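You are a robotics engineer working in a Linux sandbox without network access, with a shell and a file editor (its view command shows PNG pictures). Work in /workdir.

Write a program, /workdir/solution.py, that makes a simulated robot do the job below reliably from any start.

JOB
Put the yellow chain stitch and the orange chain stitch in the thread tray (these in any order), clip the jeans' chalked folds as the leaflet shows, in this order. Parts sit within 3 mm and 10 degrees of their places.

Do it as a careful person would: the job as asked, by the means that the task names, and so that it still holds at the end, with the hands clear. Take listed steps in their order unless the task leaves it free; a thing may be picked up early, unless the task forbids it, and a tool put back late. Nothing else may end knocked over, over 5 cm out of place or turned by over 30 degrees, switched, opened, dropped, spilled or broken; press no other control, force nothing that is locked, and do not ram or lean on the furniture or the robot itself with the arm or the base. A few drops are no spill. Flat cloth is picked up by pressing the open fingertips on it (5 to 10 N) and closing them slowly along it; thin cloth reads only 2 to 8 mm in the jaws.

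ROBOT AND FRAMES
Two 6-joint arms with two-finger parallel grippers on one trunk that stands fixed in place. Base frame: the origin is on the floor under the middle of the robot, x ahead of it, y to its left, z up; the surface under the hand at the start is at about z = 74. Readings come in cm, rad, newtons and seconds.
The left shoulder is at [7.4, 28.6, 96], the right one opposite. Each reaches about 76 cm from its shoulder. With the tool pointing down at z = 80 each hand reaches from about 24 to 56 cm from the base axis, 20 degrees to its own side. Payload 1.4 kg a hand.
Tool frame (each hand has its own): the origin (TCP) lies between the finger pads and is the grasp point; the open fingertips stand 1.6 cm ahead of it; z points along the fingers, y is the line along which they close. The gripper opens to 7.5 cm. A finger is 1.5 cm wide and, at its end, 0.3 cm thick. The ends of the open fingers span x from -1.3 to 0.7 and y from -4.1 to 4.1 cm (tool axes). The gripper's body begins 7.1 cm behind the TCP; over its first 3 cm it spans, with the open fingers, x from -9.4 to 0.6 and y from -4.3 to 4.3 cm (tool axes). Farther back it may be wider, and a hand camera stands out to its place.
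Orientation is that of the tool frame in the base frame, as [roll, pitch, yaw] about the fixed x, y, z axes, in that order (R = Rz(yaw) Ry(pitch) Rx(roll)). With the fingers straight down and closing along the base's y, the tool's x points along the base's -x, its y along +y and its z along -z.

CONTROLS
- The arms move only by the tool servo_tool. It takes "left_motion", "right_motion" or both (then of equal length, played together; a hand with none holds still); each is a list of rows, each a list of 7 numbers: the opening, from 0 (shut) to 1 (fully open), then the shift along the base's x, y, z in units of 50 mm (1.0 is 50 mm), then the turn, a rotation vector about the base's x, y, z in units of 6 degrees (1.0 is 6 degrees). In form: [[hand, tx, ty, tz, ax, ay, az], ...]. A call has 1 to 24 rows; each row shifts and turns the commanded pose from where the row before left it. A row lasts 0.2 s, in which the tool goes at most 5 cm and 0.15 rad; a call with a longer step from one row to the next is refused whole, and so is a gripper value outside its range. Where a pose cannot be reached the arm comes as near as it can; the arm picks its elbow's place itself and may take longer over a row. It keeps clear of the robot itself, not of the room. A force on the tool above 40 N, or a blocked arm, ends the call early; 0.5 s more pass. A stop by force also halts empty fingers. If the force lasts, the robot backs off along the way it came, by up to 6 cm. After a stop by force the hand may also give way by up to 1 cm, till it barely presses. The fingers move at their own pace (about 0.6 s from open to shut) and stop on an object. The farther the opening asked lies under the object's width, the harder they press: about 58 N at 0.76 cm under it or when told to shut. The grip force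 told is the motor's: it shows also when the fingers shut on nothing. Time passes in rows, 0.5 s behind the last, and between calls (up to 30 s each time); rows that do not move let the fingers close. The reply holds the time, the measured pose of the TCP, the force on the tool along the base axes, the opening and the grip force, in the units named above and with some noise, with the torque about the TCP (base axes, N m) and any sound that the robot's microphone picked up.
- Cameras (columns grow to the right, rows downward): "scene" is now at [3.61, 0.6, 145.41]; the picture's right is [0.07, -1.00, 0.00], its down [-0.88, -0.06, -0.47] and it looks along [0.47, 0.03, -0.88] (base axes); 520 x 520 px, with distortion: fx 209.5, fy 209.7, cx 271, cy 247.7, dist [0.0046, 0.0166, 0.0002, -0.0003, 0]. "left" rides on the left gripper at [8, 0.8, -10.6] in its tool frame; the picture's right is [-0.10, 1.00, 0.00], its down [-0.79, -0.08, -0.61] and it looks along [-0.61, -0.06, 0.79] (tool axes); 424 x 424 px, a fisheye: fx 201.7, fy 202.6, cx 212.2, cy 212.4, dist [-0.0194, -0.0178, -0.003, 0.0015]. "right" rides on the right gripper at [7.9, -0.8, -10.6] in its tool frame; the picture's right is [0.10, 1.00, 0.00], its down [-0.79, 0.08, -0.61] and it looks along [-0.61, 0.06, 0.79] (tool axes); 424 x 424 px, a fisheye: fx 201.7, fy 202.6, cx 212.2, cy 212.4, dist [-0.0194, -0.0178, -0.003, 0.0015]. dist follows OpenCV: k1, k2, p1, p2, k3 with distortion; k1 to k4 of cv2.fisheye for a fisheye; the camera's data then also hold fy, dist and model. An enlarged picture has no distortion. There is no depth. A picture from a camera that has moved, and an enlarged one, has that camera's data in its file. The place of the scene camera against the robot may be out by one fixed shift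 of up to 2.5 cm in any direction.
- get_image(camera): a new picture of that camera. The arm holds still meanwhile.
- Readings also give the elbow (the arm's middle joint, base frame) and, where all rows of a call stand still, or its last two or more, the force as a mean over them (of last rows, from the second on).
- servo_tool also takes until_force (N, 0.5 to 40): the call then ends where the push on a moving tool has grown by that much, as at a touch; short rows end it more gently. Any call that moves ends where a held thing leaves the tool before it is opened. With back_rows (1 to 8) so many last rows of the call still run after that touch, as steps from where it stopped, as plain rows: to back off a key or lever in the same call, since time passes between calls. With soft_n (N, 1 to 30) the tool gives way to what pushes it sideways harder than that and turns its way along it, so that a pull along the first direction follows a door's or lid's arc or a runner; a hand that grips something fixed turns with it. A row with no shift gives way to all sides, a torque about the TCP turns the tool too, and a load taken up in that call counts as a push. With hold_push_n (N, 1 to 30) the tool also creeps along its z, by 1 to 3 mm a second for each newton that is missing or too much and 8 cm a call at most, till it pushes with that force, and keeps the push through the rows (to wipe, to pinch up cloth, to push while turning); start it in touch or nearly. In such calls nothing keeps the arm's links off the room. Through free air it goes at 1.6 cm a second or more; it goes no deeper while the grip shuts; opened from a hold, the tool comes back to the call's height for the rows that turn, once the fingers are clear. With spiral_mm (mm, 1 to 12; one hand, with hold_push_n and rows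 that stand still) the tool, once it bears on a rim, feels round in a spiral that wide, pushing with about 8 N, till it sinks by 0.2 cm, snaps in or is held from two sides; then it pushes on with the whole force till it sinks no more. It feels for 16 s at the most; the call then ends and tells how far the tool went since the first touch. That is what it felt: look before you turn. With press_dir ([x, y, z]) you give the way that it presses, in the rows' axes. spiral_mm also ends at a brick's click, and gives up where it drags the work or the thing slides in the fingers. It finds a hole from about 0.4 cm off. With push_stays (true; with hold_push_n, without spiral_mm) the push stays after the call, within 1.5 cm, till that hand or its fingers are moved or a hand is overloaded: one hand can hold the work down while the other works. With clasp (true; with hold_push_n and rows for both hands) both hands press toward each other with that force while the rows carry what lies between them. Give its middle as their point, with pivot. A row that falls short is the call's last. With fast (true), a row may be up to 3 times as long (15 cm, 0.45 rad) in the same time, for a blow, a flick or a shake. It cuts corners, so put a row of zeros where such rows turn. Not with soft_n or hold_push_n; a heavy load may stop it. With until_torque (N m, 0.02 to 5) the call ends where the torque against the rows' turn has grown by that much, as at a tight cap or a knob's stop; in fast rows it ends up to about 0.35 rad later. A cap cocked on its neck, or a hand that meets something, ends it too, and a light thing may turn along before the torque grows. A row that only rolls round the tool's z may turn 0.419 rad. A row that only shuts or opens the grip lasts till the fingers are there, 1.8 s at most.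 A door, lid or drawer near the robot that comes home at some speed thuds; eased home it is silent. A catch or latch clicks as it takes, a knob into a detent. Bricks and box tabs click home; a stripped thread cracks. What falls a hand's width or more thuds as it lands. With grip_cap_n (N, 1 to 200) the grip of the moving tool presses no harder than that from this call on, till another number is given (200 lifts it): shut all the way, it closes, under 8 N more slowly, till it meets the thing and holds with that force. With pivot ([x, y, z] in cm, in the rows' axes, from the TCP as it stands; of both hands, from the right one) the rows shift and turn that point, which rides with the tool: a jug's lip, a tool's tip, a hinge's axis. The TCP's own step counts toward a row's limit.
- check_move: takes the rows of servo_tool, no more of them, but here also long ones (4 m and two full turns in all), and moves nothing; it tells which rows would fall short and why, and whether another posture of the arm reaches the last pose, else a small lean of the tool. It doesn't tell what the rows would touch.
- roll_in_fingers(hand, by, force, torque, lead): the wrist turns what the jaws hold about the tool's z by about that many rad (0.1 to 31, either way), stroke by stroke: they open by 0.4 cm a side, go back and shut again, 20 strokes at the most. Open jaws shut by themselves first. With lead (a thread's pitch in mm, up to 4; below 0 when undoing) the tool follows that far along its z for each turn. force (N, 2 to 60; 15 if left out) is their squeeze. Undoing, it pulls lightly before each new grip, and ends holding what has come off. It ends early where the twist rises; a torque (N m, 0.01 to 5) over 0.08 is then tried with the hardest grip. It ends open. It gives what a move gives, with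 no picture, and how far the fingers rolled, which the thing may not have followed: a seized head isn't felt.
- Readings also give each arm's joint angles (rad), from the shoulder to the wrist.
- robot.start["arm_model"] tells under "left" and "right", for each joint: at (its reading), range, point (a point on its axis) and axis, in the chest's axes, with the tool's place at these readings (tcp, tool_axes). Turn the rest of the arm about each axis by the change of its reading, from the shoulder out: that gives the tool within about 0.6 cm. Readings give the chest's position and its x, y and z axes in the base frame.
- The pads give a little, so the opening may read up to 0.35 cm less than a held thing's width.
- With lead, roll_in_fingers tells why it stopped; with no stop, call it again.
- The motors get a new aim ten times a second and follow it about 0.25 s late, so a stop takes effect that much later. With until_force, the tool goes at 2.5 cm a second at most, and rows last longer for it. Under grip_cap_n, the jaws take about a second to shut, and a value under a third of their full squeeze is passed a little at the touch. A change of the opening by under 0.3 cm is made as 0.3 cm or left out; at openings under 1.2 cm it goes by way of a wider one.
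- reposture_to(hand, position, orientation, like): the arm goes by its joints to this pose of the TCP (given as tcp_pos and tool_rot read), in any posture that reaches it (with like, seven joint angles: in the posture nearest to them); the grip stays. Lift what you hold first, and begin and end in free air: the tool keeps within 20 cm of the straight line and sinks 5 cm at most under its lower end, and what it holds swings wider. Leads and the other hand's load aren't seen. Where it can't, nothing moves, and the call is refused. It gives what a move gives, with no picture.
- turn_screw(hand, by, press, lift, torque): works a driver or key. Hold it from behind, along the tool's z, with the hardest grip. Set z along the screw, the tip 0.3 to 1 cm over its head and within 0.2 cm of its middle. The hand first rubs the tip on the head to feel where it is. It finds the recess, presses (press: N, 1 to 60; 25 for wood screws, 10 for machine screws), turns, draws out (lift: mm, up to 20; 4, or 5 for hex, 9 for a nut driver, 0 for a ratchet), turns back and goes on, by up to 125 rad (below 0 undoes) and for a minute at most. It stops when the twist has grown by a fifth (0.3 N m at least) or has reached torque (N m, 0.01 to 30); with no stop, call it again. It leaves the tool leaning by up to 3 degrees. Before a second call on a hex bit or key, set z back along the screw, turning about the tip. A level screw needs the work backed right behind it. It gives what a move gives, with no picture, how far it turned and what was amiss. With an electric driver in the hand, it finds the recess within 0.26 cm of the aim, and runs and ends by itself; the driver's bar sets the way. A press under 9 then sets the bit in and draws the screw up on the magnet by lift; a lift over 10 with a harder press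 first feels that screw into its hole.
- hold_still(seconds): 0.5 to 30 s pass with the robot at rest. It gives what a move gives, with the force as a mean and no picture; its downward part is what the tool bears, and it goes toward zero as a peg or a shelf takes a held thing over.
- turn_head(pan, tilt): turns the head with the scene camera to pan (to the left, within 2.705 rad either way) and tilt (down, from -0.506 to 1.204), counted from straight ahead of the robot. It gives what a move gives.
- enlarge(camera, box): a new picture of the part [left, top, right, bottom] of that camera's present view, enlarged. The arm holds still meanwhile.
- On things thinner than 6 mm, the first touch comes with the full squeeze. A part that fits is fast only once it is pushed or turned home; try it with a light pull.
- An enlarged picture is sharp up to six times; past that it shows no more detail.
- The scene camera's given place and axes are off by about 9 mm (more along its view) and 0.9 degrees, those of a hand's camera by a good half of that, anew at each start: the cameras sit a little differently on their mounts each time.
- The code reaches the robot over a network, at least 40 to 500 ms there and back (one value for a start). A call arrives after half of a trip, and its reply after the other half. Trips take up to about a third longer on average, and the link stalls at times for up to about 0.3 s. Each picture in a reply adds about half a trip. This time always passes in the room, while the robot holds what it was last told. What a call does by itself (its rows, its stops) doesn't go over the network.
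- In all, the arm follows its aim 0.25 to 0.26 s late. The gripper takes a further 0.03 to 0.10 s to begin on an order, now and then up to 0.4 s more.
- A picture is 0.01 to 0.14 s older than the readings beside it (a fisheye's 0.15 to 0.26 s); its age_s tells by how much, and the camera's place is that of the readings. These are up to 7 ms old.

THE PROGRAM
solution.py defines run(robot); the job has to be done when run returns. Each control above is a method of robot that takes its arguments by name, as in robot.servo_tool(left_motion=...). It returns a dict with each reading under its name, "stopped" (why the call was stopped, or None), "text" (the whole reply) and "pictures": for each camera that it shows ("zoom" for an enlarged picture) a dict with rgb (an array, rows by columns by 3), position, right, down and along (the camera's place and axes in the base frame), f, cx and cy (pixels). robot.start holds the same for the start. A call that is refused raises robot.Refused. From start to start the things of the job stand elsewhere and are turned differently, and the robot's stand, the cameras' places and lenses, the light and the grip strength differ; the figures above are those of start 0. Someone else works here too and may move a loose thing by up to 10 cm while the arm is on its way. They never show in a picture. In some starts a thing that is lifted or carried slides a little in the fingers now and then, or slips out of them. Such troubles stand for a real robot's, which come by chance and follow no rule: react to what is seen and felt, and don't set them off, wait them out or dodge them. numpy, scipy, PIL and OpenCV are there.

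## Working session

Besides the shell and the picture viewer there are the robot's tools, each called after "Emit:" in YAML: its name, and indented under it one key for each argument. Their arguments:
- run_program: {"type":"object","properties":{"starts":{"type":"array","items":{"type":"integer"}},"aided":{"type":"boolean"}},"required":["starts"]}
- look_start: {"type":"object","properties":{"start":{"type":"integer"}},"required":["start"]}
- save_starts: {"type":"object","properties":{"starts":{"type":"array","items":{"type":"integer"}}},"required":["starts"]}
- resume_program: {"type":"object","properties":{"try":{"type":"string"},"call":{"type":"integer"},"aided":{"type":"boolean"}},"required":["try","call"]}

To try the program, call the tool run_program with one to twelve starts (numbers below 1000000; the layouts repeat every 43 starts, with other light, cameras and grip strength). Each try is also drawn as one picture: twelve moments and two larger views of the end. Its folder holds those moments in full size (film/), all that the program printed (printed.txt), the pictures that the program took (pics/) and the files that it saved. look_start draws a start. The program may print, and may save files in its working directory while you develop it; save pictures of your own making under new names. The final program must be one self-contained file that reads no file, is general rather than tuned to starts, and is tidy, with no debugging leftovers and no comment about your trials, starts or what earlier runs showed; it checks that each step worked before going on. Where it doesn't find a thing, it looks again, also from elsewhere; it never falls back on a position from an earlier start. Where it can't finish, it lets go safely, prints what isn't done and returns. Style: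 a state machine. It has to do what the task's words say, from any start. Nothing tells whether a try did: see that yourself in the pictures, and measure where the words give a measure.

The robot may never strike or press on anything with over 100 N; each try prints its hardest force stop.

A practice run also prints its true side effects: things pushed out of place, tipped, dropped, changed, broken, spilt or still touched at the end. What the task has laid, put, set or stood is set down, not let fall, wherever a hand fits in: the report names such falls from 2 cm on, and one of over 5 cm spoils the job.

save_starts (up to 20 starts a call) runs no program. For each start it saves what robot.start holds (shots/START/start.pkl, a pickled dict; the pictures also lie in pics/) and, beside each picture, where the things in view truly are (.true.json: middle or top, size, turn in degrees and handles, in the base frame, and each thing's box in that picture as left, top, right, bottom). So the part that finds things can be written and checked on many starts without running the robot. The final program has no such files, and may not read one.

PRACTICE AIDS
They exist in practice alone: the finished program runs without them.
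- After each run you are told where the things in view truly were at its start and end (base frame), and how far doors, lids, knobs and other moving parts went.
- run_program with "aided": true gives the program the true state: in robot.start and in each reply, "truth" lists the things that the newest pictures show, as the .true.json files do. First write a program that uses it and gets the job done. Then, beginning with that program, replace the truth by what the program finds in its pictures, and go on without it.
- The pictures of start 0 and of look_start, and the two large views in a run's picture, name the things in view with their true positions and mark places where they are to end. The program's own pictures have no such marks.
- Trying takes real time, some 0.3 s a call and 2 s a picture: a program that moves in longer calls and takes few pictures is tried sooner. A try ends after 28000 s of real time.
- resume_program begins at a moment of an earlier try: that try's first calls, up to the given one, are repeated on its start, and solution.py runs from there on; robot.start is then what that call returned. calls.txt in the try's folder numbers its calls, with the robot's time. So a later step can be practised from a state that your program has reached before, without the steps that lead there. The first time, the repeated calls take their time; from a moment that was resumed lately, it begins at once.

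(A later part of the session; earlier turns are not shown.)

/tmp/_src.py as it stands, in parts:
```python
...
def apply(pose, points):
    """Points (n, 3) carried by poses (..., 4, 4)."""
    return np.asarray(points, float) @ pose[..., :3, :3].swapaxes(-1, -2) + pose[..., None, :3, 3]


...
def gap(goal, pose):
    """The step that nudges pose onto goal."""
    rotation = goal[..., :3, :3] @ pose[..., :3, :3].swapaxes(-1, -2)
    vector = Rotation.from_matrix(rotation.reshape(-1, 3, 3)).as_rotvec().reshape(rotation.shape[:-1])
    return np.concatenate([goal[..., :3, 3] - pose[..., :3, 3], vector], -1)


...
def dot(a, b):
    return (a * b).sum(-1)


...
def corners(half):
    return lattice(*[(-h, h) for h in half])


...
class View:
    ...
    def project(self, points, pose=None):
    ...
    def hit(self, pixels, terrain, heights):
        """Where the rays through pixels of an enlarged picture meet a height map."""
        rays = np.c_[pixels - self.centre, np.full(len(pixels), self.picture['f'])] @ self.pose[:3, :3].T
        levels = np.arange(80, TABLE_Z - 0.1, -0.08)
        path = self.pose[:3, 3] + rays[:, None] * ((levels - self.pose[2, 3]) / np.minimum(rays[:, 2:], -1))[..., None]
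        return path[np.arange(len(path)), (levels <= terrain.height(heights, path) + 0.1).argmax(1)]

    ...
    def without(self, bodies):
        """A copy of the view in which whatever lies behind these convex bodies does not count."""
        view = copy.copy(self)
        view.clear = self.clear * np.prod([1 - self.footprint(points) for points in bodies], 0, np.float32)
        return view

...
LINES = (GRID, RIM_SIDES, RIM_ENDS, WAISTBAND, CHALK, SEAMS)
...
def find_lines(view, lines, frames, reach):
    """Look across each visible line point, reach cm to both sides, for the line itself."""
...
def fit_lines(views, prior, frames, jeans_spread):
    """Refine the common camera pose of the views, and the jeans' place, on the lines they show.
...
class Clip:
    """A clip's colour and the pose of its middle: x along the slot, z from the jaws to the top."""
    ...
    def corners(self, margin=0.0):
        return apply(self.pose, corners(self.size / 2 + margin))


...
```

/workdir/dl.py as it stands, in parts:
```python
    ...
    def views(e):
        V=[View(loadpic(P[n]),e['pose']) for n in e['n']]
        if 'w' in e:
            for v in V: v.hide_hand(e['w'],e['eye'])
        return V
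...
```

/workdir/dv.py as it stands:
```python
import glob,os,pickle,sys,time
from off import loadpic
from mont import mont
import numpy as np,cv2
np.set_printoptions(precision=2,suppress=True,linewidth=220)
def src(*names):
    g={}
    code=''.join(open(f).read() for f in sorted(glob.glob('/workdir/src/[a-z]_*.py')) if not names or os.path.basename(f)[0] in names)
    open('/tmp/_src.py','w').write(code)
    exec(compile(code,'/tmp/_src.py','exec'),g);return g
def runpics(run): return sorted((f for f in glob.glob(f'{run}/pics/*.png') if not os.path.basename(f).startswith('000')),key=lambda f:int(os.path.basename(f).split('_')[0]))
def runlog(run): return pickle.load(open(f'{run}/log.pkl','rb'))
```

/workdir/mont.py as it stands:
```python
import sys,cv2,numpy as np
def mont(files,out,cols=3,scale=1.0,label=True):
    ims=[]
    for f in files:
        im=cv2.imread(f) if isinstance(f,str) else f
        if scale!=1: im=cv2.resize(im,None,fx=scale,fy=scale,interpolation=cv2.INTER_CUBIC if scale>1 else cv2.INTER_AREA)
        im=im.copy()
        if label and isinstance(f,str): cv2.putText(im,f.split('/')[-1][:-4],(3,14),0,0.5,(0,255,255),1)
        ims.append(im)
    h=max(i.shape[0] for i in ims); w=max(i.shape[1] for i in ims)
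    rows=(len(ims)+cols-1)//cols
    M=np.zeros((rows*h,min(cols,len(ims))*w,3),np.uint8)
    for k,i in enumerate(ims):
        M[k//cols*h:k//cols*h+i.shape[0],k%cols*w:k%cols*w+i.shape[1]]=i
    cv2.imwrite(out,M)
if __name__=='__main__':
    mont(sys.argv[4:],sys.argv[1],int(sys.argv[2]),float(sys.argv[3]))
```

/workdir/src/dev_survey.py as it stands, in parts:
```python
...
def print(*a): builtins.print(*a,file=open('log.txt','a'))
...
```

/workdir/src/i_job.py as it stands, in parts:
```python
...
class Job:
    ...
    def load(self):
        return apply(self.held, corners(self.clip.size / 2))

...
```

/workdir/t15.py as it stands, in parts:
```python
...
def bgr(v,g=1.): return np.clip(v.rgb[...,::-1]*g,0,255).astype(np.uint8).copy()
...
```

```bash
cd /workdir && tail -n 30 solution.py | cut -c1-250; echo; wc -l runs/019_start1/log.txt; grep -n -E "choose_clip|CHECK|EXC|!!|held|goal|grasp|grip |refit|recover|give_up" runs/019_start1/log.txt | cut -c1-220 | sed -n 1,140p
```

```text
def on_state(name):
    f=getattr(Job,name)
    def g(self):
        DEV.state=name;t0=time.process_time();log(name,'t=%.0f'%DEV.spy.t)
        try: r=f(self)
        except Exception as e:
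            log('  EXC',repr(e))
            if not isinstance(e,(Blocked,Lost,Stuck)): log(traceback.format_exc())
            raise
        if name in('choose_clip','reach_clip','reach_thread') and self.grasp: log('  grasp',self.grasp.arm.side,tdesc(self.grasp.tool),'w',self.grasp.width,'cost %.1f'%self.grasp.cost,'cpu %.1f'%(time.process_time()-t0))
        if name=='carry_clip': log('  goal',desc(Clip(self.clip.colour,self.goal)))
        if name=='check_clip': log('  CHECK',desc(self.clip),'m%.2f'%DEV.match,'placed',sorted(self.placed),true_clip(self.clip.colour,self.clip.position))
        if DEV.stop(self,name): return None
        return r
    g.__name__=name;setattr(Job,name,g)
for _n in 'survey find_thread reach_thread pinch_thread pull_thread lay_thread find_clips sweep inspect_clips choose_clip reach_clip grip_clip carry_clip set_clip check_clip final_check recover start_over give_up'.split(): on_state(_n)
DEV.verbose=False;DEV.stop=lambda job,name:False;DEV.setup=lambda job:None
def run(robot):
    DEV.spy=Spy(robot);DEV.job=Job(DEV.spy);DEV.setup(DEV.job);DEV.job.run();log('END t=%.0f cpu %.0f'%(DEV.spy.t,time.process_time()))

DEV.stop=lambda j,n:j.tries['get the threads into the tray']>14 or DEV.spy.calls>800
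_grip=Arm.grip
def grip(arm,o,**k):
    if DEV.state=='set_clip' and len(DEV.job.placed)==8 and DEV.job.tries['push']==0:
        DEV.job.tries['push']=1
        r=arm.robot.servo_tool(**{arm.side+'_motion':[[0,0,0,-.08,0,0,0]]*16+[[0]*7]*4});log('PUSH',r['text'])
        r=arm.robot.servo_tool(**{arm.side+'_motion':[[0,0,0,.08,0,0,0]]*16+[[0]*7]*2});log('BACK',r['stopped'],r[arm.side+'_ft_force'])
    _grip(arm,o,**k)
Arm.grip=grip


483 runs/019_start1/log.txt
18:56   grasp left [ 3.11 16.26 77.2 ] h-95 t30 w 0.0 cost -4.0 cpu 0.3
20:58   grip 0 -> 0.0 [ 3.11 16.18 76.88] h-95 t30
23:66   grip 3.2 -> 3.19 [-8.42 30.94 77.51] h-0 t6
29:78   grasp left [-3.04 16.27 77.19] h-90 t30 w 0.0 cost -3.8 cpu 0.3
31:81   grip 0 -> 0.0 [-3.1  16.34 77.24] h-90 t30
34:88   grip 3.2 -> 3.19 [-8.63 30.02 77.28] h0 t5
59:114   refit True red [  9.88 -24.97  77.2 ] S2/0 m0.98 TRUE [ 10.  -25.   77.2] yaw 0 tilt 0
60:114   refit True red [  4.94 -24.96  77.2 ] S2/0 m0.99 TRUE [  5.  -25.   77.2] yaw 0 tilt 0
63:121   refit True red [ -0.09 -24.97  77.2 ] S2/0 m0.99 TRUE [  0.  -25.   77.2] yaw 0 tilt 0
64:121   refit True red [ -5.03 -24.96  77.2 ] S2/0 m0.99 TRUE [ -5.  -25.   77.2] yaw 0 tilt 0
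67:125   refit True red [-10.03 -24.97  77.2 ] S1/0 m0.98 TRUE [-10.  -25.   77.2] yaw 0 tilt 0
70:130   refit True green [ -9.41 -41.3   75.8 ] S-1/0 m0.98 TRUE [ -9.4 -41.4  75.8] yaw -2 tilt 0
71:130   refit True green [ -3.74 -39.6   75.8 ] S162/0 m0.99 TRUE [ -3.7 -39.7  75.8] yaw -22 tilt 0
74:135   refit True green [  2.33 -29.34  76.7 ] S-9/0 m0.98 TRUE [  2.4 -29.4  76.7] yaw 166 tilt 0
77:139   refit True green [  9.26 -38.83  74.55] L-143w m0.98 TRUE [  9.3 -38.9  74.6] yaw -53 tilt 90
79:139 choose_clip t=245
80:139   grasp right [-10.5  -24.98  79.35] h1 t30 w 1.1 cost 3.2 cpu 0.4
83:143   refit True red [-10.21 -24.95  77.2 ] S0/0 m0.97 TRUE [-10.  -25.   77.2] yaw 0 tilt 0
84:143   grasp right [-10.67 -24.95  79.35] h0 t30 w 1.1 cost 3.2 cpu 0.8
86:146   grip 0 -> 1.04 [-10.61 -24.93  79.29] h0 t30
88:148   goal red [ 0.   12.03 80.  ] S90/0 m1.00
91:152   held [0.53 0.   1.77] change [-0.18  0.   -0.23] at [ 0.27 11.5  82.92] m0.82 TRUE [ 0.3 11.9 82.7] yaw 89 tilt 1
93:160   held [0.59 0.   1.93] change [0.07 0.   0.15] at [-0.03 12.11 80.19] m0.78 TRUE [-0.1 12.5 80.1] yaw 90 tilt 1
94:164   grip 2.5 -> 2.44 [-0.08 11.64 81.76] h90 t30
98:172   CHECK red [-0.02 12.35 79.94] S90/1 m0.97 m0.97 placed [] TRUE [ 0.  12.4 80. ] yaw 90 tilt 0
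99:172 choose_clip t=288
100:172   grasp left [ 0.01 12.58 82.17] h-89 t18 w 1.1 cost 2.3 cpu 0.1
103:180   refit True red [-0.01 12.56 80.  ] S91/0 m0.98 TRUE [ 0.  12.4 80. ] yaw 90 tilt 0
104:180   grasp left [-0.01 12.8  82.23] h-89 t18 w 1.1 cost 2.3 cpu 0.5
106:182   grip 0 -> 1.07 [-0.03 12.74 82.13] h-89 t18
108:183   goal red [-0.02 12.03 80.  ] S90/0 m1.00
111:186   held [ 0.46 -0.    2.04] change [-0.02 -0.   -0.04] at [-0.13 11.97 82.6 ] m0.97 TRUE [-0.1 12.  82.5] yaw 90 tilt 0
113:193   held [ 0.59 -0.    2.15] change [ 0.13 -0.    0.11] at [ 0.02 12.1  80.6 ] m0.96 TRUE [ 0.  11.9 80.6] yaw 90 tilt 0
114:198   grip 2.5 -> 2.46 [-0.01 12.13 82.09] h-90 t18
118:206   CHECK red [ 0.02 11.82 79.93] S91/0 m0.98 m0.98 placed [] TRUE [ 0.  11.8 80. ] yaw 90 tilt 0
119:206 choose_clip t=337
120:206   grasp left [ 0.02 12.06 82.16] h-89 t18 w 1.1 cost 2.3 cpu 0.1
123:210   refit True red [ 0.17 11.97 80.  ] S92/0 m0.99 TRUE [ 0.  11.8 80. ] yaw 90 tilt 0
124:210   grasp left [ 0.17 12.21 82.23] h-88 t18 w 1.1 cost 2.4 cpu 1.7
126:212   grip 0 -> 1.04 [ 0.07 12.07 81.92] h-88 t18
128:213   goal red [-0.02 12.03 80.  ] S90/0 m1.00
131:216   held [0.41 0.   1.79] change [-0.09  0.   -0.07] at [-0.14 12.17 82.3 ] m0.96 TRUE [-0.2 12.1 82.1] yaw 91 tilt 1
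133:224   held [0.55 0.   1.94] change [0.14 0.   0.15] at [-0.01 12.19 80.16] m0.91 TRUE [ 0.  12.  80.2] yaw 91 tilt 0
134:229   grip 2.5 -> 2.44 [-0.01 12.17 81.94] h-90 t18
138:237   CHECK red [ 0.13 11.83 79.84] S91/0 m0.99 m0.98 placed [] TRUE [ 0.  11.9 80. ] yaw 91 tilt 0
139:237 choose_clip t=378
140:237   grasp left [ 0.12 12.06 82.07] h-89 t18 w 1.1 cost 2.3 cpu 0.1
143:241   refit True red [ 0.02 12.   80.  ] S93/0 m0.99 TRUE [ 0.  11.9 80. ] yaw 91 tilt 0
144:241   grasp left [ 0.01 12.24 82.23] h-87 t18 w 1.1 cost 2.4 cpu 0.5
146:246   grip 0 -> 1.04 [ 0.01 12.21 82.45] h-87 t18
148:247   goal red [-0.02 12.04 80.  ] S90/0 m1.00
151:250   held [0.49 0.   2.27] change [-0.06  0.   -0.12] at [ 0.03 12.08 82.52] m0.97 TRUE [-0.1 12.  82.4] yaw 91 tilt 1
153:257   held [0.66 0.   2.48] change [0.16 0.   0.21] at [ 0.03 12.18 80.49] m0.93 TRUE [ 0.  12.  80.6] yaw 91 tilt 0
154:263   grip 2.5 -> 2.44 [-0.03 12.07 82.28] h-90 t18
158:271   CHECK red [ 0.02 11.86 79.93] S91/0 m0.99 m0.98 placed [0] TRUE [ 0.  11.9 80. ] yaw 91 tilt 0
159:271 choose_clip t=419
160:271   grasp right [ -5.38 -24.97  79.4 ] h2 t24 w 1.1 cost 2.5 cpu 0.3
163:277   refit True red [ -5.11 -24.94  77.2 ] S1/0 m0.97 TRUE [ -5.  -25.   77.2] yaw 0 tilt 0
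164:277   grasp right [ -5.47 -24.95  79.4 ] h1 t24 w 1.1 cost 2.6 cpu 0.8
166:279   grip 0 -> 1.07 [ -5.45 -24.9   79.24] h1 t24
168:281   goal red [-0.02  7.83 80.  ] S90/0 m1.00
171:284   held [ 0.42 -0.    1.99] change [-0.1  -0.   -0.01] at [ 0.08  7.75 82.42] m0.46 TRUE [ 0.1  7.9 82.5] yaw 90 tilt 2
173:291   held [ 0.46 -0.    2.02] change [0.04 0.   0.03] at [-0.05  7.93 80.41] m0.68 TRUE [ 0.   8.1 80.5] yaw 90 tilt 2
174:296   grip 2.5 -> 2.46 [-0.02  7.58 81.46] h90 t23
178:304   CHECK red [ 0.05  8.09 79.93] S89/0 m0.97 m0.97 placed [0] TRUE [ 0.   8.1 80. ] yaw 90 tilt 0
179:304 choose_clip t=467
180:304   grasp left [ 0.05  8.45 82.13] h-91 t24 w 1.1 cost 2.8 cpu 0.1
183:311   refit True red [ 0.03  7.92 80.  ] S91/0 m0.99 TRUE [ 0.   8.1 80. ] yaw 90 tilt 0
184:311   grasp left [ 0.03  8.27 82.2 ] h-89 t24 w 1.1 cost 2.9 cpu 1.6
186:316   grip 0 -> 1.07 [ 0.07  8.33 82.05] h-90 t24
188:317   goal red [-0.04  7.82 80.  ] S90/0 m1.00
191:321   held [ 0.52 -0.    1.92] change [ 0.05 -0.   -0.11] at [-0.13  7.88 82.6 ] m0.96 TRUE [-0.2  8.1 82.6] yaw 90 tilt 0
192:327   EXC Lost()
194:329   grip 2.4699999999999998 -> 2.46 [-0.16  8.3  84.07] h-90 t24
202:354   EXC Lost()
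204:355   grip 3.86 -> 3.86 [-27.54  55.07 101.25] h31 t15
230:411   refit True red [ -0.05 -24.96  77.2 ] S1/0 m0.99 TRUE [  0.  -25.   77.2] yaw 0 tilt 0
231:411   refit True red [  4.9  -24.97  77.2 ] S1/0 m0.98 TRUE [  5.  -25.   77.2] yaw 0 tilt 0
234:415   refit True red [  9.88 -24.97  77.2 ] S2/0 m0.98 TRUE [ 10.  -25.   77.2] yaw 0 tilt 0
237:423   refit True red [ 0.09 11.75 80.  ] S93/0 m0.97 TRUE [ 0.  11.9 80. ] yaw 91 tilt 0
238:423   refit True red [ 1.65  7.   78.45] L137n m0.98 TRUE [ 0.   7.3 80.1] yaw 90 tilt 30
241:429   refit True green [  2.32 -29.35  76.7 ] S-9/0 m0.98 TRUE [  2.4 -29.4  76.7] yaw 166 tilt 0
244:434   refit True green [ -9.42 -41.29  75.8 ] S-1/0 m0.98 TRUE [ -9.4 -41.4  75.8] yaw -2 tilt 0
245:434   refit True green [ -3.76 -39.6   75.8 ] S-15/0 m0.98 TRUE [ -3.7 -39.7  75.8] yaw -22 tilt 0
248:438   refit True green [  9.27 -38.83  74.55] L-143w m0.98 TRUE [  9.3 -38.9  74.6] yaw -53 tilt 90
250:438 choose_clip t=692
251:438   grasp left [ 0.08 11.99 82.23] h-87 t18 w 1.1 cost 2.3 cpu 0.1
254:445   refit True red [ 0.02 11.98 80.  ] S93/0 m0.99 TRUE [ 0.  11.9 80. ] yaw 91 tilt 0
255:445   grasp left [ 0.   12.23 82.23] h-87 t18 w 1.1 cost 2.3 cpu 0.5
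257:447   grip 0 -> 1.04 [-0.   12.14 81.88] h-87 t18
259:448   goal red [ 0.   12.04 80.  ] S90/0 m1.00
262:451   held [0.42 0.   1.81] change [-0.    0.   -0.02] at [-0.23 12.04 82.18] m0.77 TRUE [-0.2 11.9 82.2] yaw 90 tilt 1
264:459   held [0.55 0.   1.91] change [0.13 0.   0.1 ] at [-0.02 12.06 80.58] m0.86 TRUE [ 0.  11.9 80.8] yaw 90 tilt 0
265:465   grip 2.5 -> 2.44 [ 0.1  12.07 81.81] h-90 t18
269:473   CHECK red [-0.01 11.76 79.94] S91/0 m0.99 m0.98 placed [] TRUE [ 0.  11.8 80. ] yaw 90 tilt 0
270:473 choose_clip t=738
271:473   grasp left [-0.02 11.99 82.17] h-89 t18 w 1.1 cost 2.3 cpu 0.1
274:478   refit True red [-0.   11.88 80.  ] S92/0 m0.98 TRUE [ 0.  11.8 80. ] yaw 90 tilt 0
275:478   grasp left [-0.01 12.13 82.23] h-88 t18 w 1.1 cost 2.4 cpu 0.5
277:481   grip 0 -> 1.07 [-0.02 12.02 82.37] h-89 t18
279:482   goal red [-0.   12.04 80.  ] S90/0 m1.00
282:485   held [0.58 0.   2.22] change [-0.03  0.   -0.07] at [-0.13 12.17 82.04] m0.96 TRUE [-0.1 12.1 82. ] yaw 90 tilt 0
284:492   held [0.74 0.   2.42] change [0.16 0.   0.2 ] at [ 0.01 12.17 80.42] m0.93 TRUE [ 0.  12.  80.6] yaw 90 tilt 0
285:497   grip 2.5 -> 2.46 [ 0.07 12.06 82.29] h-90 t18
289:505   CHECK red [ 0.01 11.96 79.94] S91/0 m0.98 m0.97 placed [0] TRUE [ 0. 12. 80.] yaw 90 tilt 0
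290:505 choose_clip t=777
291:505   grasp left [ 1.34  7.29 77.62] h-43 t36 w 1.1 cost inf cpu 4.2
300:516   refit True red [ -0.04 -24.96  77.2 ] S1/0 m0.99 TRUE [  0.  -25.   77.2] yaw 0 tilt 0
301:516   refit True red [  4.91 -24.96  77.2 ] S1/0 m0.98 TRUE [  5.  -25.   77.2] yaw 0 tilt 0
304:521   refit True red [  9.89 -24.98  77.2 ] S2/0 m0.98 TRUE [ 10.  -25.   77.2] yaw 0 tilt 0
307:527   refit True red [ 1.67  6.82 78.45] L137n m0.98 TRUE [ 0.   7.1 80.1] yaw 90 tilt 30
309:527 choose_clip t=822
310:527   grasp left [ 1.36  7.1  77.62] h-43 t36 w 1.1 cost inf cpu 3.9
319:537   refit True red [ -0.05 -24.96  77.2 ] S1/0 m0.99 TRUE [  0.  -25.   77.2] yaw 0 tilt 0
320:537   refit True red [  4.9  -24.97  77.2 ] S1/0 m0.98 TRUE [  5.  -25.   77.2] yaw 0 tilt 0
323:542   refit True red [  9.89 -24.98  77.2 ] S2/0 m0.98 TRUE [ 10.  -25.   77.2] yaw 0 tilt 0
326:548   refit True red [ 1.65  6.79 78.45] L137n m0.99 TRUE [ 0.   7.1 80.1] yaw 90 tilt 30
328:548 choose_clip t=867
329:548   grasp left [ 1.34  7.08 77.62] h-43 t36 w 1.1 cost inf cpu 3.4
338:558   refit True red [ -0.04 -24.96  77.2 ] S1/0 m0.99 TRUE [  0.  -25.   77.2] yaw 0 tilt 0
339:558   refit True red [  4.9  -24.96  77.2 ] S1/0 m0.98 TRUE [  5.  -25.   77.2] yaw 0 tilt 0
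342:562   refit True red [  9.89 -24.97  77.2 ] S2/0 m0.99 TRUE [ 10.  -25.   77.2] yaw 0 tilt 0
345:568   refit True red [ 1.6   6.93 78.45] L138n m0.99 TRUE [ 0.   7.1 80.1] yaw 90 tilt 30
347:568 choose_clip t=910
348:568   grasp left [ 1.29  7.21 77.62] h-42 t36 w 1.1 cost inf cpu 4.0
357:578   refit True red [ -0.05 -24.96  77.2 ] S1/0 m0.99 TRUE [  0.  -25.   77.2] yaw 0 tilt 0
358:578   refit True red [  4.9  -24.97  77.2 ] S1/0 m0.98 TRUE [  5.  -25.   77.2] yaw 0 tilt 0
361:582   refit True red [  9.89 -24.97  77.2 ] S2/0 m0.98 TRUE [ 10.  -25.   77.2] yaw 0 tilt 0
364:588   refit True red [ 1.83  6.79 78.45] L137n m0.91 TRUE [ 0.   7.1 80.1] yaw 90 tilt 30
366:588 choose_clip t=952
367:588   grasp left [ 1.53  7.08 77.62] h-43 t36 w 1.1 cost inf cpu 3.9
376:598   refit True red [ -0.05 -24.95  77.2 ] S1/0 m0.99 TRUE [  0.  -25.   77.2] yaw 0 tilt 0
377:598   refit True red [  4.9  -24.97  77.2 ] S2/0 m0.98 TRUE [  5.  -25.   77.2] yaw 0 tilt 0
380:602   refit True red [  9.89 -24.97  77.2 ] S2/0 m0.98 TRUE [ 10.  -25.   77.2] yaw 0 tilt 0
383:608   refit True red [ 1.63  6.82 78.45] L137n m0.98 TRUE [ 0.   7.1 80.1] yaw 90 tilt 30
385:608 choose_clip t=996
386:608   grasp left [ 1.33  7.11 77.62] h-43 t36 w 1.1 cost inf cpu 3.9
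395:618   refit True red [ -0.05 -24.96  77.2 ] S1/0 m0.99 TRUE [  0.  -25.   77.2] yaw 0 tilt 0
396:618   refit True red [  4.9  -24.98  77.2 ] S2/0 m0.98 TRUE [  5.  -25.   77.2] yaw 0 tilt 0
399:623   refit True red [  9.9  -24.97  77.2 ] S2/0 m0.98 TRUE [ 10.  -25.   77.2] yaw 0 tilt 0
```

```bash
cd /workdir && sed -n 1,16p runs/019_start1/log.txt | cut -c1-200; sed -n 80,100p runs/019_start1/log.txt | cut -c1-200; echo ...;  sed -n 160,228p runs/019_start1/log.txt | cut -c1-200; cat dl.py t15.py
```

```text
0 survey t=0
5   again jeans [0. 0. 0.]
5   again tray [ 0. 30.  0.]
5   board True [54.75 -9.94 -1.62] [50.5 -9.   0. ]
9   look right pics [2, 3] OK pred [ 4.51 -0.4  -1.2  -1.29 -1.34 -2.57] jeans [0. 0. 0.] tries 1
14   look right pics [5, 6] OK pred [-0.4   1.12 -0.15 -0.02 -0.64  0.11] jeans [0. 0. 0.] tries 4
21   look right pics [8, 9] OK pred [-0.07 -0.01  0.01 -0.02 -0.31 -0.08] jeans [0. 0. 0.] tries 1
26   look right pics [10, 11] OK pred [-0.22 -0.11  0.03  0.01  0.14 -0.02] jeans [0. 0. 0.] tries 1
32   look left pics [12, 13] OK pred [ 4.94  0.15 -0.58  3.06  1.32 -2.55] jeans [-0.    0.01 -0.  ] tries 1
37   look left pics [15, 16] OK pred [ 0.69  0.33  0.13  0.46  0.24 -0.01] jeans [-0.    0.01 -0.  ] tries 1
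43   look left pics [18, 19] OK pred [ 0.12  0.01 -0.07  0.34 -0.08 -0.05] jeans [ 0.    0.03 -0.01] tries 1
47   look left pics [20, 21] OK pred [-0.02  0.19 -0.13  0.28  0.09 -0.23] jeans [ 0.    0.03 -0.01] tries 1
47 find_thread t=74
52   look left pics [22, 23, 24] OK pred [-0.12 -0.11 -0.   -0.03 -0.03 -0.19] jeans [ 0.    0.03 -0.01] tries 1
52   strands n62 out62 [-3.4 11.3 75.2]..[-1.  16.5 78.4] n60 out60 [ 1.  11.3 75.2]..[ 3.4 16.5 78.4]
52 reach_thread t=81
139   grasp right [-10.5  -24.98  79.35] h1 t30 w 1.1 cost 3.2 cpu 0.4
139 reach_clip t=245
143   look right pics [59, 60] OK pred [-0.02 -0.07  0.1   0.07  0.22 -0.13] jeans [ 0.    0.03 -0.  ] tries 1
143   refit True red [-10.21 -24.95  77.2 ] S0/0 m0.97 TRUE [-10.  -25.   77.2] yaw 0 tilt 0
143   grasp right [-10.67 -24.95  79.35] h0 t30 w 1.1 cost 3.2 cpu 0.8
143 grip_clip t=251
146   grip 0 -> 1.04 [-10.61 -24.93  79.29] h0 t30
146 carry_clip t=257
148   goal red [ 0.   12.03 80.  ] S90/0 m1.00
148 set_clip t=265
152   look right pics [61, 62] OK pred [ 0.03 -0.32 -0.18 -0.81 -0.24 -0.15] jeans [-0.    0.03  0.  ] tries 1
152   held [0.53 0.   1.77] change [-0.18  0.   -0.23] at [ 0.27 11.5  82.92] m0.82 TRUE [ 0.3 11.9 82.7] yaw 89 tilt 1
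160   look right pics [63, 64] OK pred [-0.03 -0.11 -0.07 -0.54 -0.28  0.1 ] jeans [-0.01  0.02  0.01] tries 1
160   held [0.59 0.   1.93] change [0.07 0.   0.15] at [-0.03 12.11 80.19] m0.78 TRUE [-0.1 12.5 80.1] yaw 90 tilt 1
164   grip 2.5 -> 2.44 [-0.08 11.64 81.76] h90 t30
165 check_clip t=281
168   look right pics [65, 66] OK pred [-0.01 -0.15 -0.01 -0.37 -0.25 -0.03] jeans [-0.01  0.02  0.01] tries 1
172   look right pics [67, 68] OK pred [ 0.03 -0.07 -0.03 -0.16 -0.07  0.06] jeans [-0.02  0.03  0.01] tries 1
172   CHECK red [-0.02 12.35 79.94] S90/1 m0.97 m0.97 placed [] TRUE [ 0.  12.4 80. ] yaw 90 tilt 0
172 choose_clip t=288
172   grasp left [ 0.01 12.58 82.17] h-89 t18 w 1.1 cost 2.3 cpu 0.1
...
271   grasp right [ -5.38 -24.97  79.4 ] h2 t24 w 1.1 cost 2.5 cpu 0.3
271 reach_clip t=419
277   look right pics [99, 100] OK pred [-0.03 -0.01  0.08  0.01 -0.   -0.21] jeans [-0.02  0.04  0.03] tries 1
277   refit True red [ -5.11 -24.94  77.2 ] S1/0 m0.97 TRUE [ -5.  -25.   77.2] yaw 0 tilt 0
277   grasp right [ -5.47 -24.95  79.4 ] h1 t24 w 1.1 cost 2.6 cpu 0.8
277 grip_clip t=432
279   grip 0 -> 1.07 [ -5.45 -24.9   79.24] h1 t24
279 carry_clip t=437
281   goal red [-0.02  7.83 80.  ] S90/0 m1.00
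281 set_clip t=444
284   look right pics [101, 102] OK pred [-0.01 -0.08 -0.   -0.27 -0.25 -0.  ] jeans [-0.02  0.03  0.03] tries 1
284   held [ 0.42 -0.    1.99] change [-0.1  -0.   -0.01] at [ 0.08  7.75 82.42] m0.46 TRUE [ 0.1  7.9 82.5] yaw 90 tilt 2
291   look right pics [103, 104] OK pred [ 0.01 -0.05  0.   -0.31 -0.15 -0.02] jeans [-0.02  0.03  0.03] tries 1
291   held [ 0.46 -0.    2.02] change [0.04 0.   0.03] at [-0.05  7.93 80.41] m0.68 TRUE [ 0.   8.1 80.5] yaw 90 tilt 2
296   grip 2.5 -> 2.46 [-0.02  7.58 81.46] h90 t23
297 check_clip t=460
300   look right pics [105, 106] OK pred [ 0.01 -0.02 -0.   -0.28 -0.17  0.12] jeans [-0.03  0.03  0.04] tries 1
304   look right pics [107, 108] FAILED pred [0. 0. 0. 0. 0. 0.] jeans [-0.03  0.03  0.04] tries 7
304   CHECK red [ 0.05  8.09 79.93] S89/0 m0.97 m0.97 placed [0] TRUE [ 0.   8.1 80. ] yaw 90 tilt 0
304 choose_clip t=467
304   grasp left [ 0.05  8.45 82.13] h-91 t24 w 1.1 cost 2.8 cpu 0.1
304 reach_clip t=467
311   look left pics [109, 110] FAILED pred [0. 0. 0. 0. 0. 0.] jeans [-0.03  0.03  0.04] tries 7
311   refit True red [ 0.03  7.92 80.  ] S91/0 m0.99 TRUE [ 0.   8.1 80. ] yaw 90 tilt 0
311   grasp left [ 0.03  8.27 82.2 ] h-89 t24 w 1.1 cost 2.9 cpu 1.6
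311 grip_clip t=485
316   grip 0 -> 1.07 [ 0.07  8.33 82.05] h-90 t24
316 carry_clip t=494
317   goal red [-0.04  7.82 80.  ] S90/0 m1.00
317 set_clip t=496
321   look left pics [111, 112] FAILED pred [0. 0. 0. 0. 0. 0.] jeans [-0.03  0.03  0.04] tries 7
321   held [ 0.52 -0.    1.92] change [ 0.05 -0.   -0.11] at [-0.13  7.88 82.6 ] m0.96 TRUE [-0.2  8.1 82.6] yaw 90 tilt 0
327   EXC Lost()
327 start_over t=505
329   grip 2.4699999999999998 -> 2.46 [-0.16  8.3  84.07] h-90 t24
330 survey t=511
335   again jeans [0.9  3.41 0.93]
335   again tray [ 0.54 33.53  1.65]
335   board True [ 53.99 -12.8   -1.5 ] [50.5 -9.   0. ]
339   look right pics [117, 118] FAILED pred [0. 0. 0. 0. 0. 0.] jeans [0.9  3.41 0.93] tries 6
344   look right pics [120, 121] FAILED pred [0. 0. 0. 0. 0. 0.] jeans [0.9  3.41 0.93] tries 6
350   look right pics [123, 124] FAILED pred [0. 0. 0. 0. 0. 0.] jeans [0.9  3.41 0.93] tries 6
354   EXC Lost()
354 start_over t=552
355   grip 3.86 -> 3.86 [-27.54  55.07 101.25] h31 t15
356 survey t=558
361   again jeans [0. 0. 0.]
361   again tray [ 0. 30.  0.]
361   board True [ 54.41 -10.51  -1.26] [50.5 -9.   0. ]
365   look right pics [129, 130] OK pred [ 4.36 -1.06 -1.16 -1.29 -1.33 -2.24] jeans [0. 0. 0.] tries 1
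370   look right pics [132, 133] OK pred [-0.06  0.22 -0.05 -0.08 -0.63  0.12] jeans [0. 0. 0.] tries 1
376   look right pics [135, 136] OK pred [-0.1  -0.03 -0.   -0.03 -0.34  0.04] jeans [0. 0. 0.] tries 1
380   look right pics [137, 138] OK pred [-0.26 -0.16  0.03  0.03  0.15 -0.12] jeans [0. 0. 0.] tries 1
386   look left pics [139, 140] OK pred [ 4.49 -0.49 -0.59  3.18  1.28 -2.19] jeans [-0.    0.02  0.  ] tries 1
391   look left pics [142, 143] OK pred [0.03 0.04 0.06 0.14 0.3  0.08] jeans [-0.    0.02 -0.  ] tries 1
397   look left pics [145, 146] OK pred [ 0.04 -0.05 -0.08  0.16 -0.17 -0.08] jeans [-0.    0.03 -0.01] tries 1
401   look left pics [147, 148] OK pred [-0.    0.2  -0.11  0.38  0.06 -0.14] jeans [ 0.    0.04 -0.01] tries 1
401 find_clips t=625
406   overview [149, 150, 151] True [ 2.11  0.94 -1.33  0.1   0.91 -1.31] tries 1
406   unseen red [ -0.03 -24.9   77.2 ] S-176/0 m0.93 TRUE [  0.  -25.   77.2] yaw 0 tilt 0
406   unseen red [  4.92 -24.92  77.2 ] S2/0 m0.93 TRUE [  5.  -25.   77.2] yaw 0 tilt 0
406   unseen red [  9.9  -24.93  77.2 ] S-173/0 m0.92 TRUE [ 10.  -25.   77.2] yaw 0 tilt 0
406   unseen red [ 0.   11.94 80.  ] S115/0 m0.94 TRUE [ 0.  11.9 80. ] yaw 91 tilt 0
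406   unseen red [ 1.1   7.45 78.45] L-49n m0.94 TRUE [ 0.   7.3 80.1] yaw 90 tilt 30
406   unseen green [  2.29 -29.33  76.7 ] S162/0 m0.93 TRUE [  2.4 -29.4  76.7] yaw 166 tilt 0
406   unseen green [ -9.4  -41.29  75.8 ] S169/0 m0.94 TRUE [ -9.4 -41.4  75.8] yaw -2 tilt 0
406   unseen green [ -3.8  -39.58  75.8 ] S154/0 m0.92 TRUE [ -3.7 -39.7  75.8] yaw -22 tilt 0
406   unseen green [  9.34 -38.81  74.55] L-143w m0.89 TRUE [  9.3 -38.9  74.6] yaw -53 tilt 90
406 inspect_clips t=633
from dv import *
globals().update(src())
def load(run):
    P=runpics(run);LOG=pickle.load(open(run+'/log.pkl','rb'))
    def views(e):
        V=[View(loadpic(P[n]),e['pose']) for n in e['n']]
        if 'w' in e:
            for v in V: v.hide_hand(e['w'],e['eye'])
        return V
    return LOG,views
def ortho(v,x0,x1,y0,y1,z,res):
    X=lattice(np.arange(x1,x0,-res),np.arange(y1,y0,-res),(z,)).reshape(len(np.arange(x1,x0,-res)),-1,3)
    return np.clip(sample(v.rgb,v.project(X.reshape(-1,3))).reshape(X.shape)[...,::-1],0,255).astype(np.uint8).copy()
def pics(run,ns,out='m1.png',cols=4,scale=1):
    P=runpics(run);mont([P[n] for n in ns],out,cols,scale)
from dl import *
def wire(im,v,c,col):
    P=v.project(c.corners())
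    for a in range(8):
        for b in(1,2,4):
            if a&b==0: cv2.line(im,tuple((P[a]*8).astype(int)),tuple((P[a|b]*8).astype(int)),col,1,cv2.LINE_AA,3)
def bgr(v,g=1.): return np.clip(v.rgb[...,::-1]*g,0,255).astype(np.uint8).copy()
if __name__=='__main__':
  LOG,views=load('runs/018_start0');ims=[];ev=[]
  for call,col in((157,'red'),(255,'red'),(480,'green'),(510,'green')):
    e=[e for e in LOG if e['call']>=call and e['state']=='aim_clip'][0];v=views(e)[1]
    c=Clip(col,v.pose@inverse(e['eye'])@e['held']);im=bgr(v);wire(im,v,c,(0,255,255));ims.append(im)
    F=ClipFinder([v],col,Terrain(e['frames'],e['base']),[Clip(*k) for k in e['clips']])
    im=cv2.cvtColor(((F.evidence[0]+1)*127).astype(np.uint8),cv2.COLOR_GRAY2BGR);wire(im,v,c,(0,0,255));ev.append(im)
  mont(ims+ev,'m1.png',4,.9)
```

```bash
cd /workdir && cat > t17.py <<'E'
from t15 import *
import sys
run=sys.argv[1];LOG,views=load(run);G=src()
import dv
ims=[]
for e in LOG:
    if 'good' in e and not e['good'] and len(ims)<8:
        V=views(e);clips=[Clip(*k) for k in e['clips']]
        bare=[v.without([c.corners(.3) for c in clips]) for v in V]
        fix=fit_lines(bare,np.repeat([.2,.006],3),e['frames'],(.03,.03,.001))
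        print(e['call'],e['state'],fix.good,gap(fix.pose,e['pose']).round(2))
        for v in bare:
            S=[find_lines(v,l,dict(e['frames'],jeans=fix.jeans),.9) for l in LINES];im=bgr(v,1.3)
            out=[]
            for s in S:
                P=apply(fix.jeans,s.points) if s.lines.on_jeans else s.points
                err=dot(v.project(P)-s.pixels,s.normals);hit=np.abs(err)<np.maximum(2,.08*s.scale)
                out.append((int(hit.sum()),len(err),int(s.sought)))
                for p,h in zip(s.pixels,hit): cv2.circle(im,tuple(p.astype(int)),1,(0,255,0) if h else (0,0,255),-1)
            print('   ',out);ims.append(im)
mont(ims,'m1.png',4,1)
E
python t17.py runs/019_start1
```

```text
186 set_clip False [-0.02  0.16  0.04  0.   -0.    0.  ]
    [(465, 470, 526), (54, 54, 54), (0, 0, 0), (69, 70, 80), (36, 36, 36), (0, 0, 0)]
    [(0, 0, 0), (0, 0, 0), (0, 0, 0), (21, 22, 31), (44, 48, 48), (0, 32, 34)]
210 reach_clip False [-0.1  -0.01  0.01  0.    0.   -0.  ]
    [(461, 469, 511), (37, 37, 37), (0, 0, 0), (68, 69, 79), (36, 36, 36), (0, 0, 0)]
    [(0, 0, 0), (0, 0, 0), (0, 0, 0), (24, 25, 30), (24, 24, 24), (1, 23, 27)]
216 set_clip False [-0.06  0.04 -0.01  0.    0.   -0.  ]
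    [(470, 474, 524), (51, 51, 51), (0, 0, 0), (72, 73, 82), (36, 36, 36), (0, 0, 0)]
    [(0, 0, 0), (0, 0, 0), (0, 0, 0), (19, 19, 30), (45, 45, 45), (1, 30, 31)]
233 check_clip False [-0.12  0.02 -0.03  0.    0.   -0.  ]
    [(460, 466, 526), (39, 39, 39), (0, 0, 0), (68, 69, 79), (42, 42, 42), (0, 0, 0)]
    [(0, 0, 0), (0, 0, 0), (0, 0, 0), (23, 23, 27), (24, 24, 24), (0, 26, 26)]
```

View /workdir/m1.png

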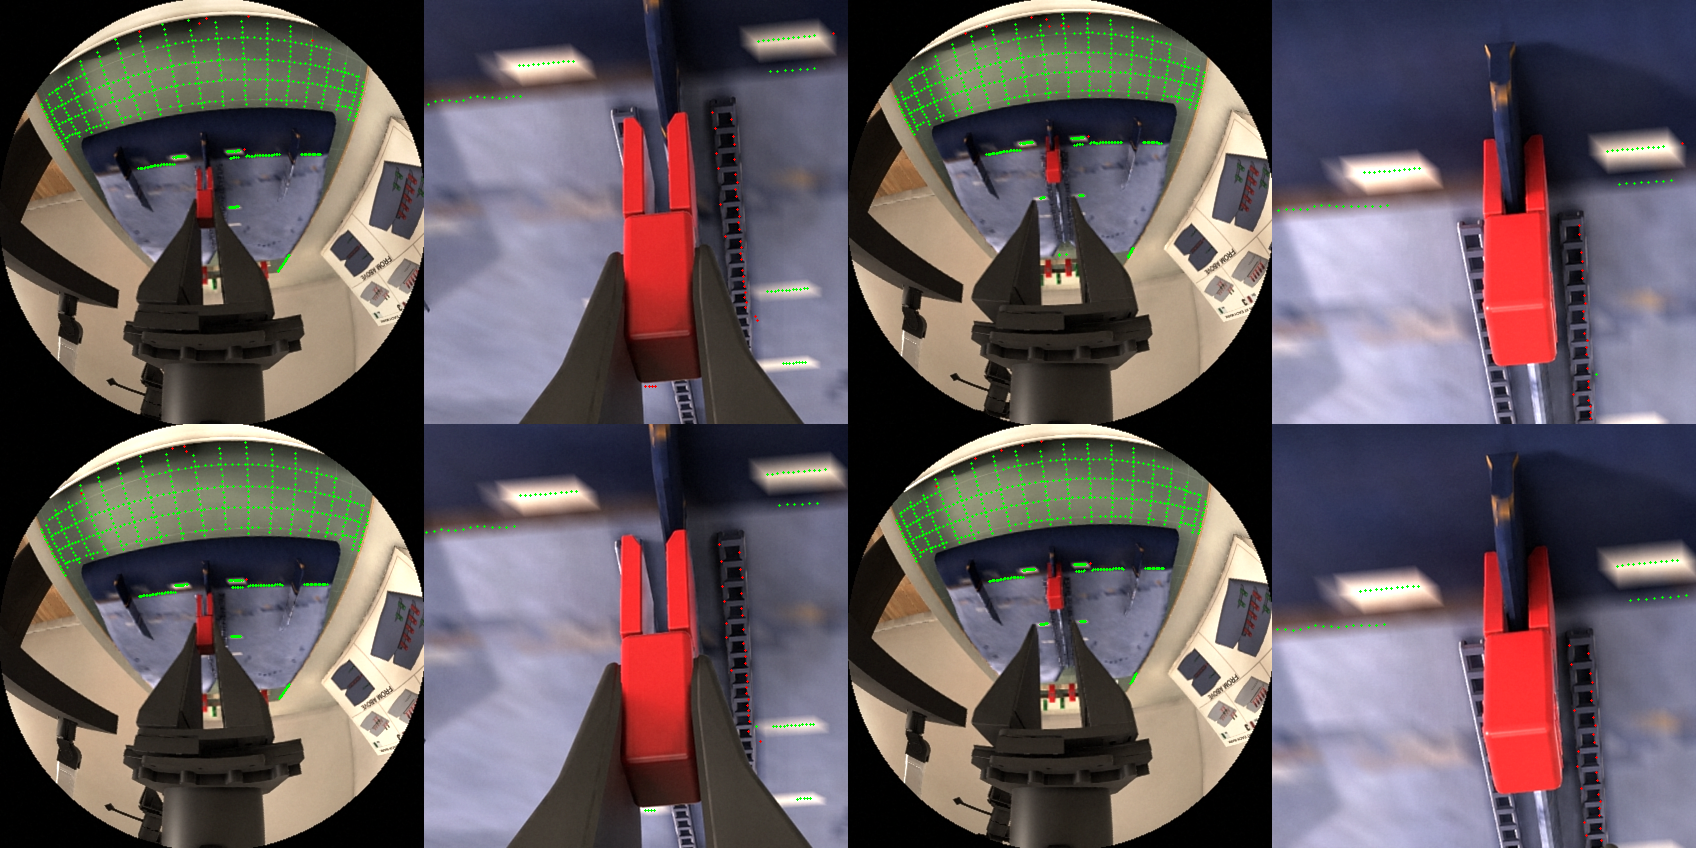

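```bash
cd /workdir && grep -n -A28 "PUSH" runs/019_start2/log.txt | cut -c1-260 | head -50; grep -h "!!" runs/019_start*/log.txt | cut -c1-250
```

```text
424:713 PUSH time_s: 1071.7
425-left_tcp_pos: [37.43, 2.67, 79.61]
426-left_tool_rot: [3.126, 0.269, 1.592]
427-left_ft_force: [1.1, -0.7, 1.4]
428-left_ft_torque: [0.02, 0.07, 0.0]
429-left_grip_width: 1.08
430-left_grasp_force: 27.1
431-left_joint angles: [0.717, 0.66, 0.0, 1.684, 0.604, 1.384, -0.813]
432-left_elbow: [19.69, 18.09, 116.88]
433-right_tcp_pos: [28.09, -42.69, 100.78]
434-right_tool_rot: [-3.14, 0.265, 2.62]
435-right_ft_force: [0.2, -0.7, 1.0]
436-right_ft_torque: [0.01, -0.03, 0.02]
437-right_grip_width: 2.62
438-right_grasp_force: 0.0
439-right_joint angles: [-0.52, -0.138, 0.0, 1.831, 1.183, 1.573, 0.002]
440-right_elbow: [4.62, -29.2, 122.2]
441-left joints allow a turn about the tool's z of: [1.222, -2.967]
442-chest position: [0.0, 0.0, 96.0]
443-chest axes: [[1.0, 0.0, 0.0], [0.0, 1.0, 0.0], [0.0, 0.0, 1.0]]
444-head pan, tilt: [0.0, 1.051]
445-stops so far: 1, the hardest at 59 N
446-stopped in row 17 (left hand): the force on the tool passed its limit at 59 N (the readings are from after the stop); the commanded pose is now the measured one
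447-714    !! None ['stops so far: 1, the hardest at 59 N']
448-714 BACK None [0.2, -0.5, -1.1]
449-715    !! None ['stops so far: 1, the hardest at 59 N']
450-715   EXC Blocked('the hand stayed behind')
451-715 recover t=1077
452-716    !! None ['stops so far: 1, the hardest at 59 N']
665    !! None ["right hand out of reach, approached as far as the arm can: row 16 (row 16: the arm would meet the robot's body; short by 0.4 cm and 0.017 rad)"]
669    !! None ["right hand out of reach, approached as far as the arm can: row 1 (row 1: the arm would meet the robot's body; short by 0.7 cm and 0.052 rad)"]
670    !! None ["right hand out of reach, approached as far as the arm can: row 1 (row 1: the arm would meet the robot's body; short by 0.6 cm and 0.0 rad)"]
671    !! None ["right hand out of reach, approached as far as the arm can: row 1 (row 1: the arm would meet the robot's body; short by 0.7 cm and 0.0 rad)"]
672    !! None ["right hand out of reach, approached as far as the arm can: row 1 (row 1: the arm would meet the robot's body; short by 0.8 cm and 0.0 rad)"]
673    !! None ["right hand out of reach, approached as far as the arm can: row 2 (row 2: the arm would meet the robot's body; short by 0.6 cm and 0.0 rad)"]
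713    !! stopped in row 17 (left hand): the force on the tool passed its limit at 59 N (the readings are from after the stop); the commanded pose is now the measured one ['stops so far: 1, the hardest at 59 N', 'stopped in row 17 (left hand): the fo
714    !! None ['stops so far: 1, the hardest at 59 N']
715    !! None ['stops so far: 1, the hardest at 59 N']
716    !! None ['stops so far: 1, the hardest at 59 N']
717    !! None ['stops so far: 1, the hardest at 59 N']
718    !! None ['stops so far: 1, the hardest at 59 N']
719    !! None ['stops so far: 1, the hardest at 59 N']
720    !! None ['stops so far: 1, the hardest at 59 N']
724    !! None ['stops so far: 1, the hardest at 59 N']
725    !! None ['stops so far: 1, the hardest at 59 N']
726    !! None ['stops so far: 1, the hardest at 59 N']
729    !! None ['stops so far: 1, the hardest at 59 N']
730    !! None ['stops so far: 1, the hardest at 59 N']
731    !! None ['stops so far: 1, the hardest at 59 N']
734    !! None ['stops so far: 1, the hardest at 59 N']
735    !! None ['stops so far: 1, the hardest at 59 N']
736    !! None ['stops so far: 1, the hardest at 59 N']
737    !! None ['stops so far: 1, the hardest at 59 N']
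738    !! None ['stops so far: 1, the hardest at 59 N']
739    !! None ['stops so far: 1, the hardest at 59 N']
742    !! None ['stops so far: 1, the hardest at 59 N']
743    !! None ['stops so far: 1, the hardest at 59 N']
744    !! None ['stops so far: 1, the hardest at 59 N']
745    !! None ['stops so far: 1, the hardest at 59 N']
746    !! None ['stops so far: 1, the hardest at 59 N']
747    !! None ['stops so far: 1, the hardest at 59 N']
750    !! None ['stops so far: 1, the hardest at 59 N']
751    !! None ['stops so far: 1, the hardest at 59 N']
752    !! None ['stops so far: 1, the hardest at 59 N']
753    !! None ['stops so far: 1, the hardest at 59 N']
754    !! None ['stops so far: 1, the hardest at 59 N']
755    !! None ['stops so far: 1, the hardest at 59 N']
756    !! None ['stops so far: 1, the hardest at 59 N']
759    !! None ['stops so far: 1, the hardest at 59 N']
760    !! None ['stops so far: 1, the hardest at 59 N']
763    !! None ['stops so far: 1, the hardest at 59 N']
764    !! None ['stops so far: 1, the hardest at 59 N']
574    !! stopped in row 17 (right hand): the arm was blocked; the commanded pose is now the measured one ['the right forearm leant on something, up to 33 N', 'stops so far: 1', 'stopped in row 17 (right hand): the arm was blocked; the commanded pose
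575    !! stopped in row 2 (right hand): the arm was blocked; the commanded pose is now the measured one ['the right forearm leant on something, up to 16 N', 'stops so far: 2', 'stopped in row 2 (right hand): the arm was blocked; the commanded pose i
576    !! None ['heard: thud', 'stops so far: 2']
577    !! stopped in row 3 (right hand): the arm was blocked; the commanded pose is now the measured one ['the right forearm leant on something, up to 26 N', 'stops so far: 3', 'stopped in row 3 (right hand): the arm was blocked; the commanded pose i
578    !! None ['stops so far: 3']
579    !! stopped in row 2 (right hand): the arm was blocked; the commanded pose is now the measured one ['the right forearm leant on something, up to 12 N', 'stops so far: 4', 'stopped in row 2 (right hand): the arm was blocked; the commanded pose i
580    !! None ['stops so far: 4']
581    !! None ['the right forearm leant on something, up to 4 N', 'stops so far: 4']
582    !! None ['stops so far: 4']
586    !! None ['stops so far: 4']
587    !! None ['stops so far: 4']
590    !! None ['stops so far: 4']
591    !! None ['stops so far: 4']
594    !! None ['stops so far: 4']
595    !! None ['stops so far: 4']
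598    !! None ['stops so far: 4']
599    !! None ['stops so far: 4']
600    !! None ['stops so far: 4']
601    !! None ['stops so far: 4']
602    !! None ['stops so far: 4']
603    !! None ['stops so far: 4']
606    !! None ['stops so far: 4']
609    !! None ['stops so far: 4']
610    !! None ['stops so far: 4']
611    !! None ['stops so far: 4']
612    !! None ['stops so far: 4']
613    !! None ['stops so far: 4']
614    !! None ['stops so far: 4']
615    !! None ['stops so far: 4']
616    !! None ['stops so far: 4']
617    !! None ['stops so far: 4']
618    !! None ['stops so far: 4']
619    !! None ['stops so far: 4']
620    !! None ['stops so far: 4']
621    !! None ['stops so far: 4']
622    !! None ['stops so far: 4']
623    !! None ['stops so far: 4']
626    !! None ['stops so far: 4']
630    !! None ['stops so far: 4']
631    !! None ['stops so far: 4']
634    !! None ['stops so far: 4']
635    !! None ['stops so far: 4']
638    !! None ['stops so far: 4']
639    !! None ['stops so far: 4']
643    !! None ['stops so far: 4']
644    !! None ['stops so far: 4']
647    !! None ['stops so far: 4']
648    !! None ['stops so far: 4']
651    !! None ['stops so far: 4']
652    !! None ['stops so far: 4']
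656    !! None ['stops so far: 4']
657    !! None ['stops so far: 4']
660    !! None ['stops so far: 4']
661    !! None ['stops so far: 4']
664    !! None ['stops so far: 4']
665    !! None ['stops so far: 4']
669    !! None ['stops so far: 4']
670    !! None ['stops so far: 4']
673    !! None ['stops so far: 4']
674    !! None ['stops so far: 4']
677    !! None ['stops so far: 4']
678    !! None ['stops so far: 4']
682    !! None ['stops so far: 4']
683    !! None ['stops so far: 4']
686    !! None ['stops so far: 4']
687    !! None ['stops so far: 4']
690    !! None ['stops so far: 4']
691    !! None ['stops so far: 4']
695    !! None ['stops so far: 4']
696    !! None ['stops so far: 4']
699    !! None ['stops so far: 4']
700    !! None ['stops so far: 4']
703    !! None ['stops so far: 4']
704    !! None ['stops so far: 4']
708    !! None ['stops so far: 4']
709    !! None ['stops so far: 4']
712    !! None ['stops so far: 4']
713    !! None ['stops so far: 4']
716    !! None ['stops so far: 4']
717    !! None ['stops so far: 4']
721    !! None ['stops so far: 4']
722    !! None ['stops so far: 4']
725    !! None ['stops so far: 4']
726    !! None ['stops so far: 4']
729    !! None ['stops so far: 4']
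730    !! None ['stops so far: 4']
734    !! None ['stops so far: 4']
735    !! None ['stops so far: 4']
738    !! None ['stops so far: 4']
739    !! None ['stops so far: 4']
742    !! None ['stops so far: 4']
743    !! None ['stops so far: 4']
747    !! None ['stops so far: 4']
748    !! None ['stops so far: 4']
751    !! None ['stops so far: 4']
752    !! None ['stops so far: 4']
755    !! None ['stops so far: 4']
756    !! None ['stops so far: 4']
760    !! None ['stops so far: 4']
761    !! None ['stops so far: 4']
764    !! None ['stops so far: 4']
```

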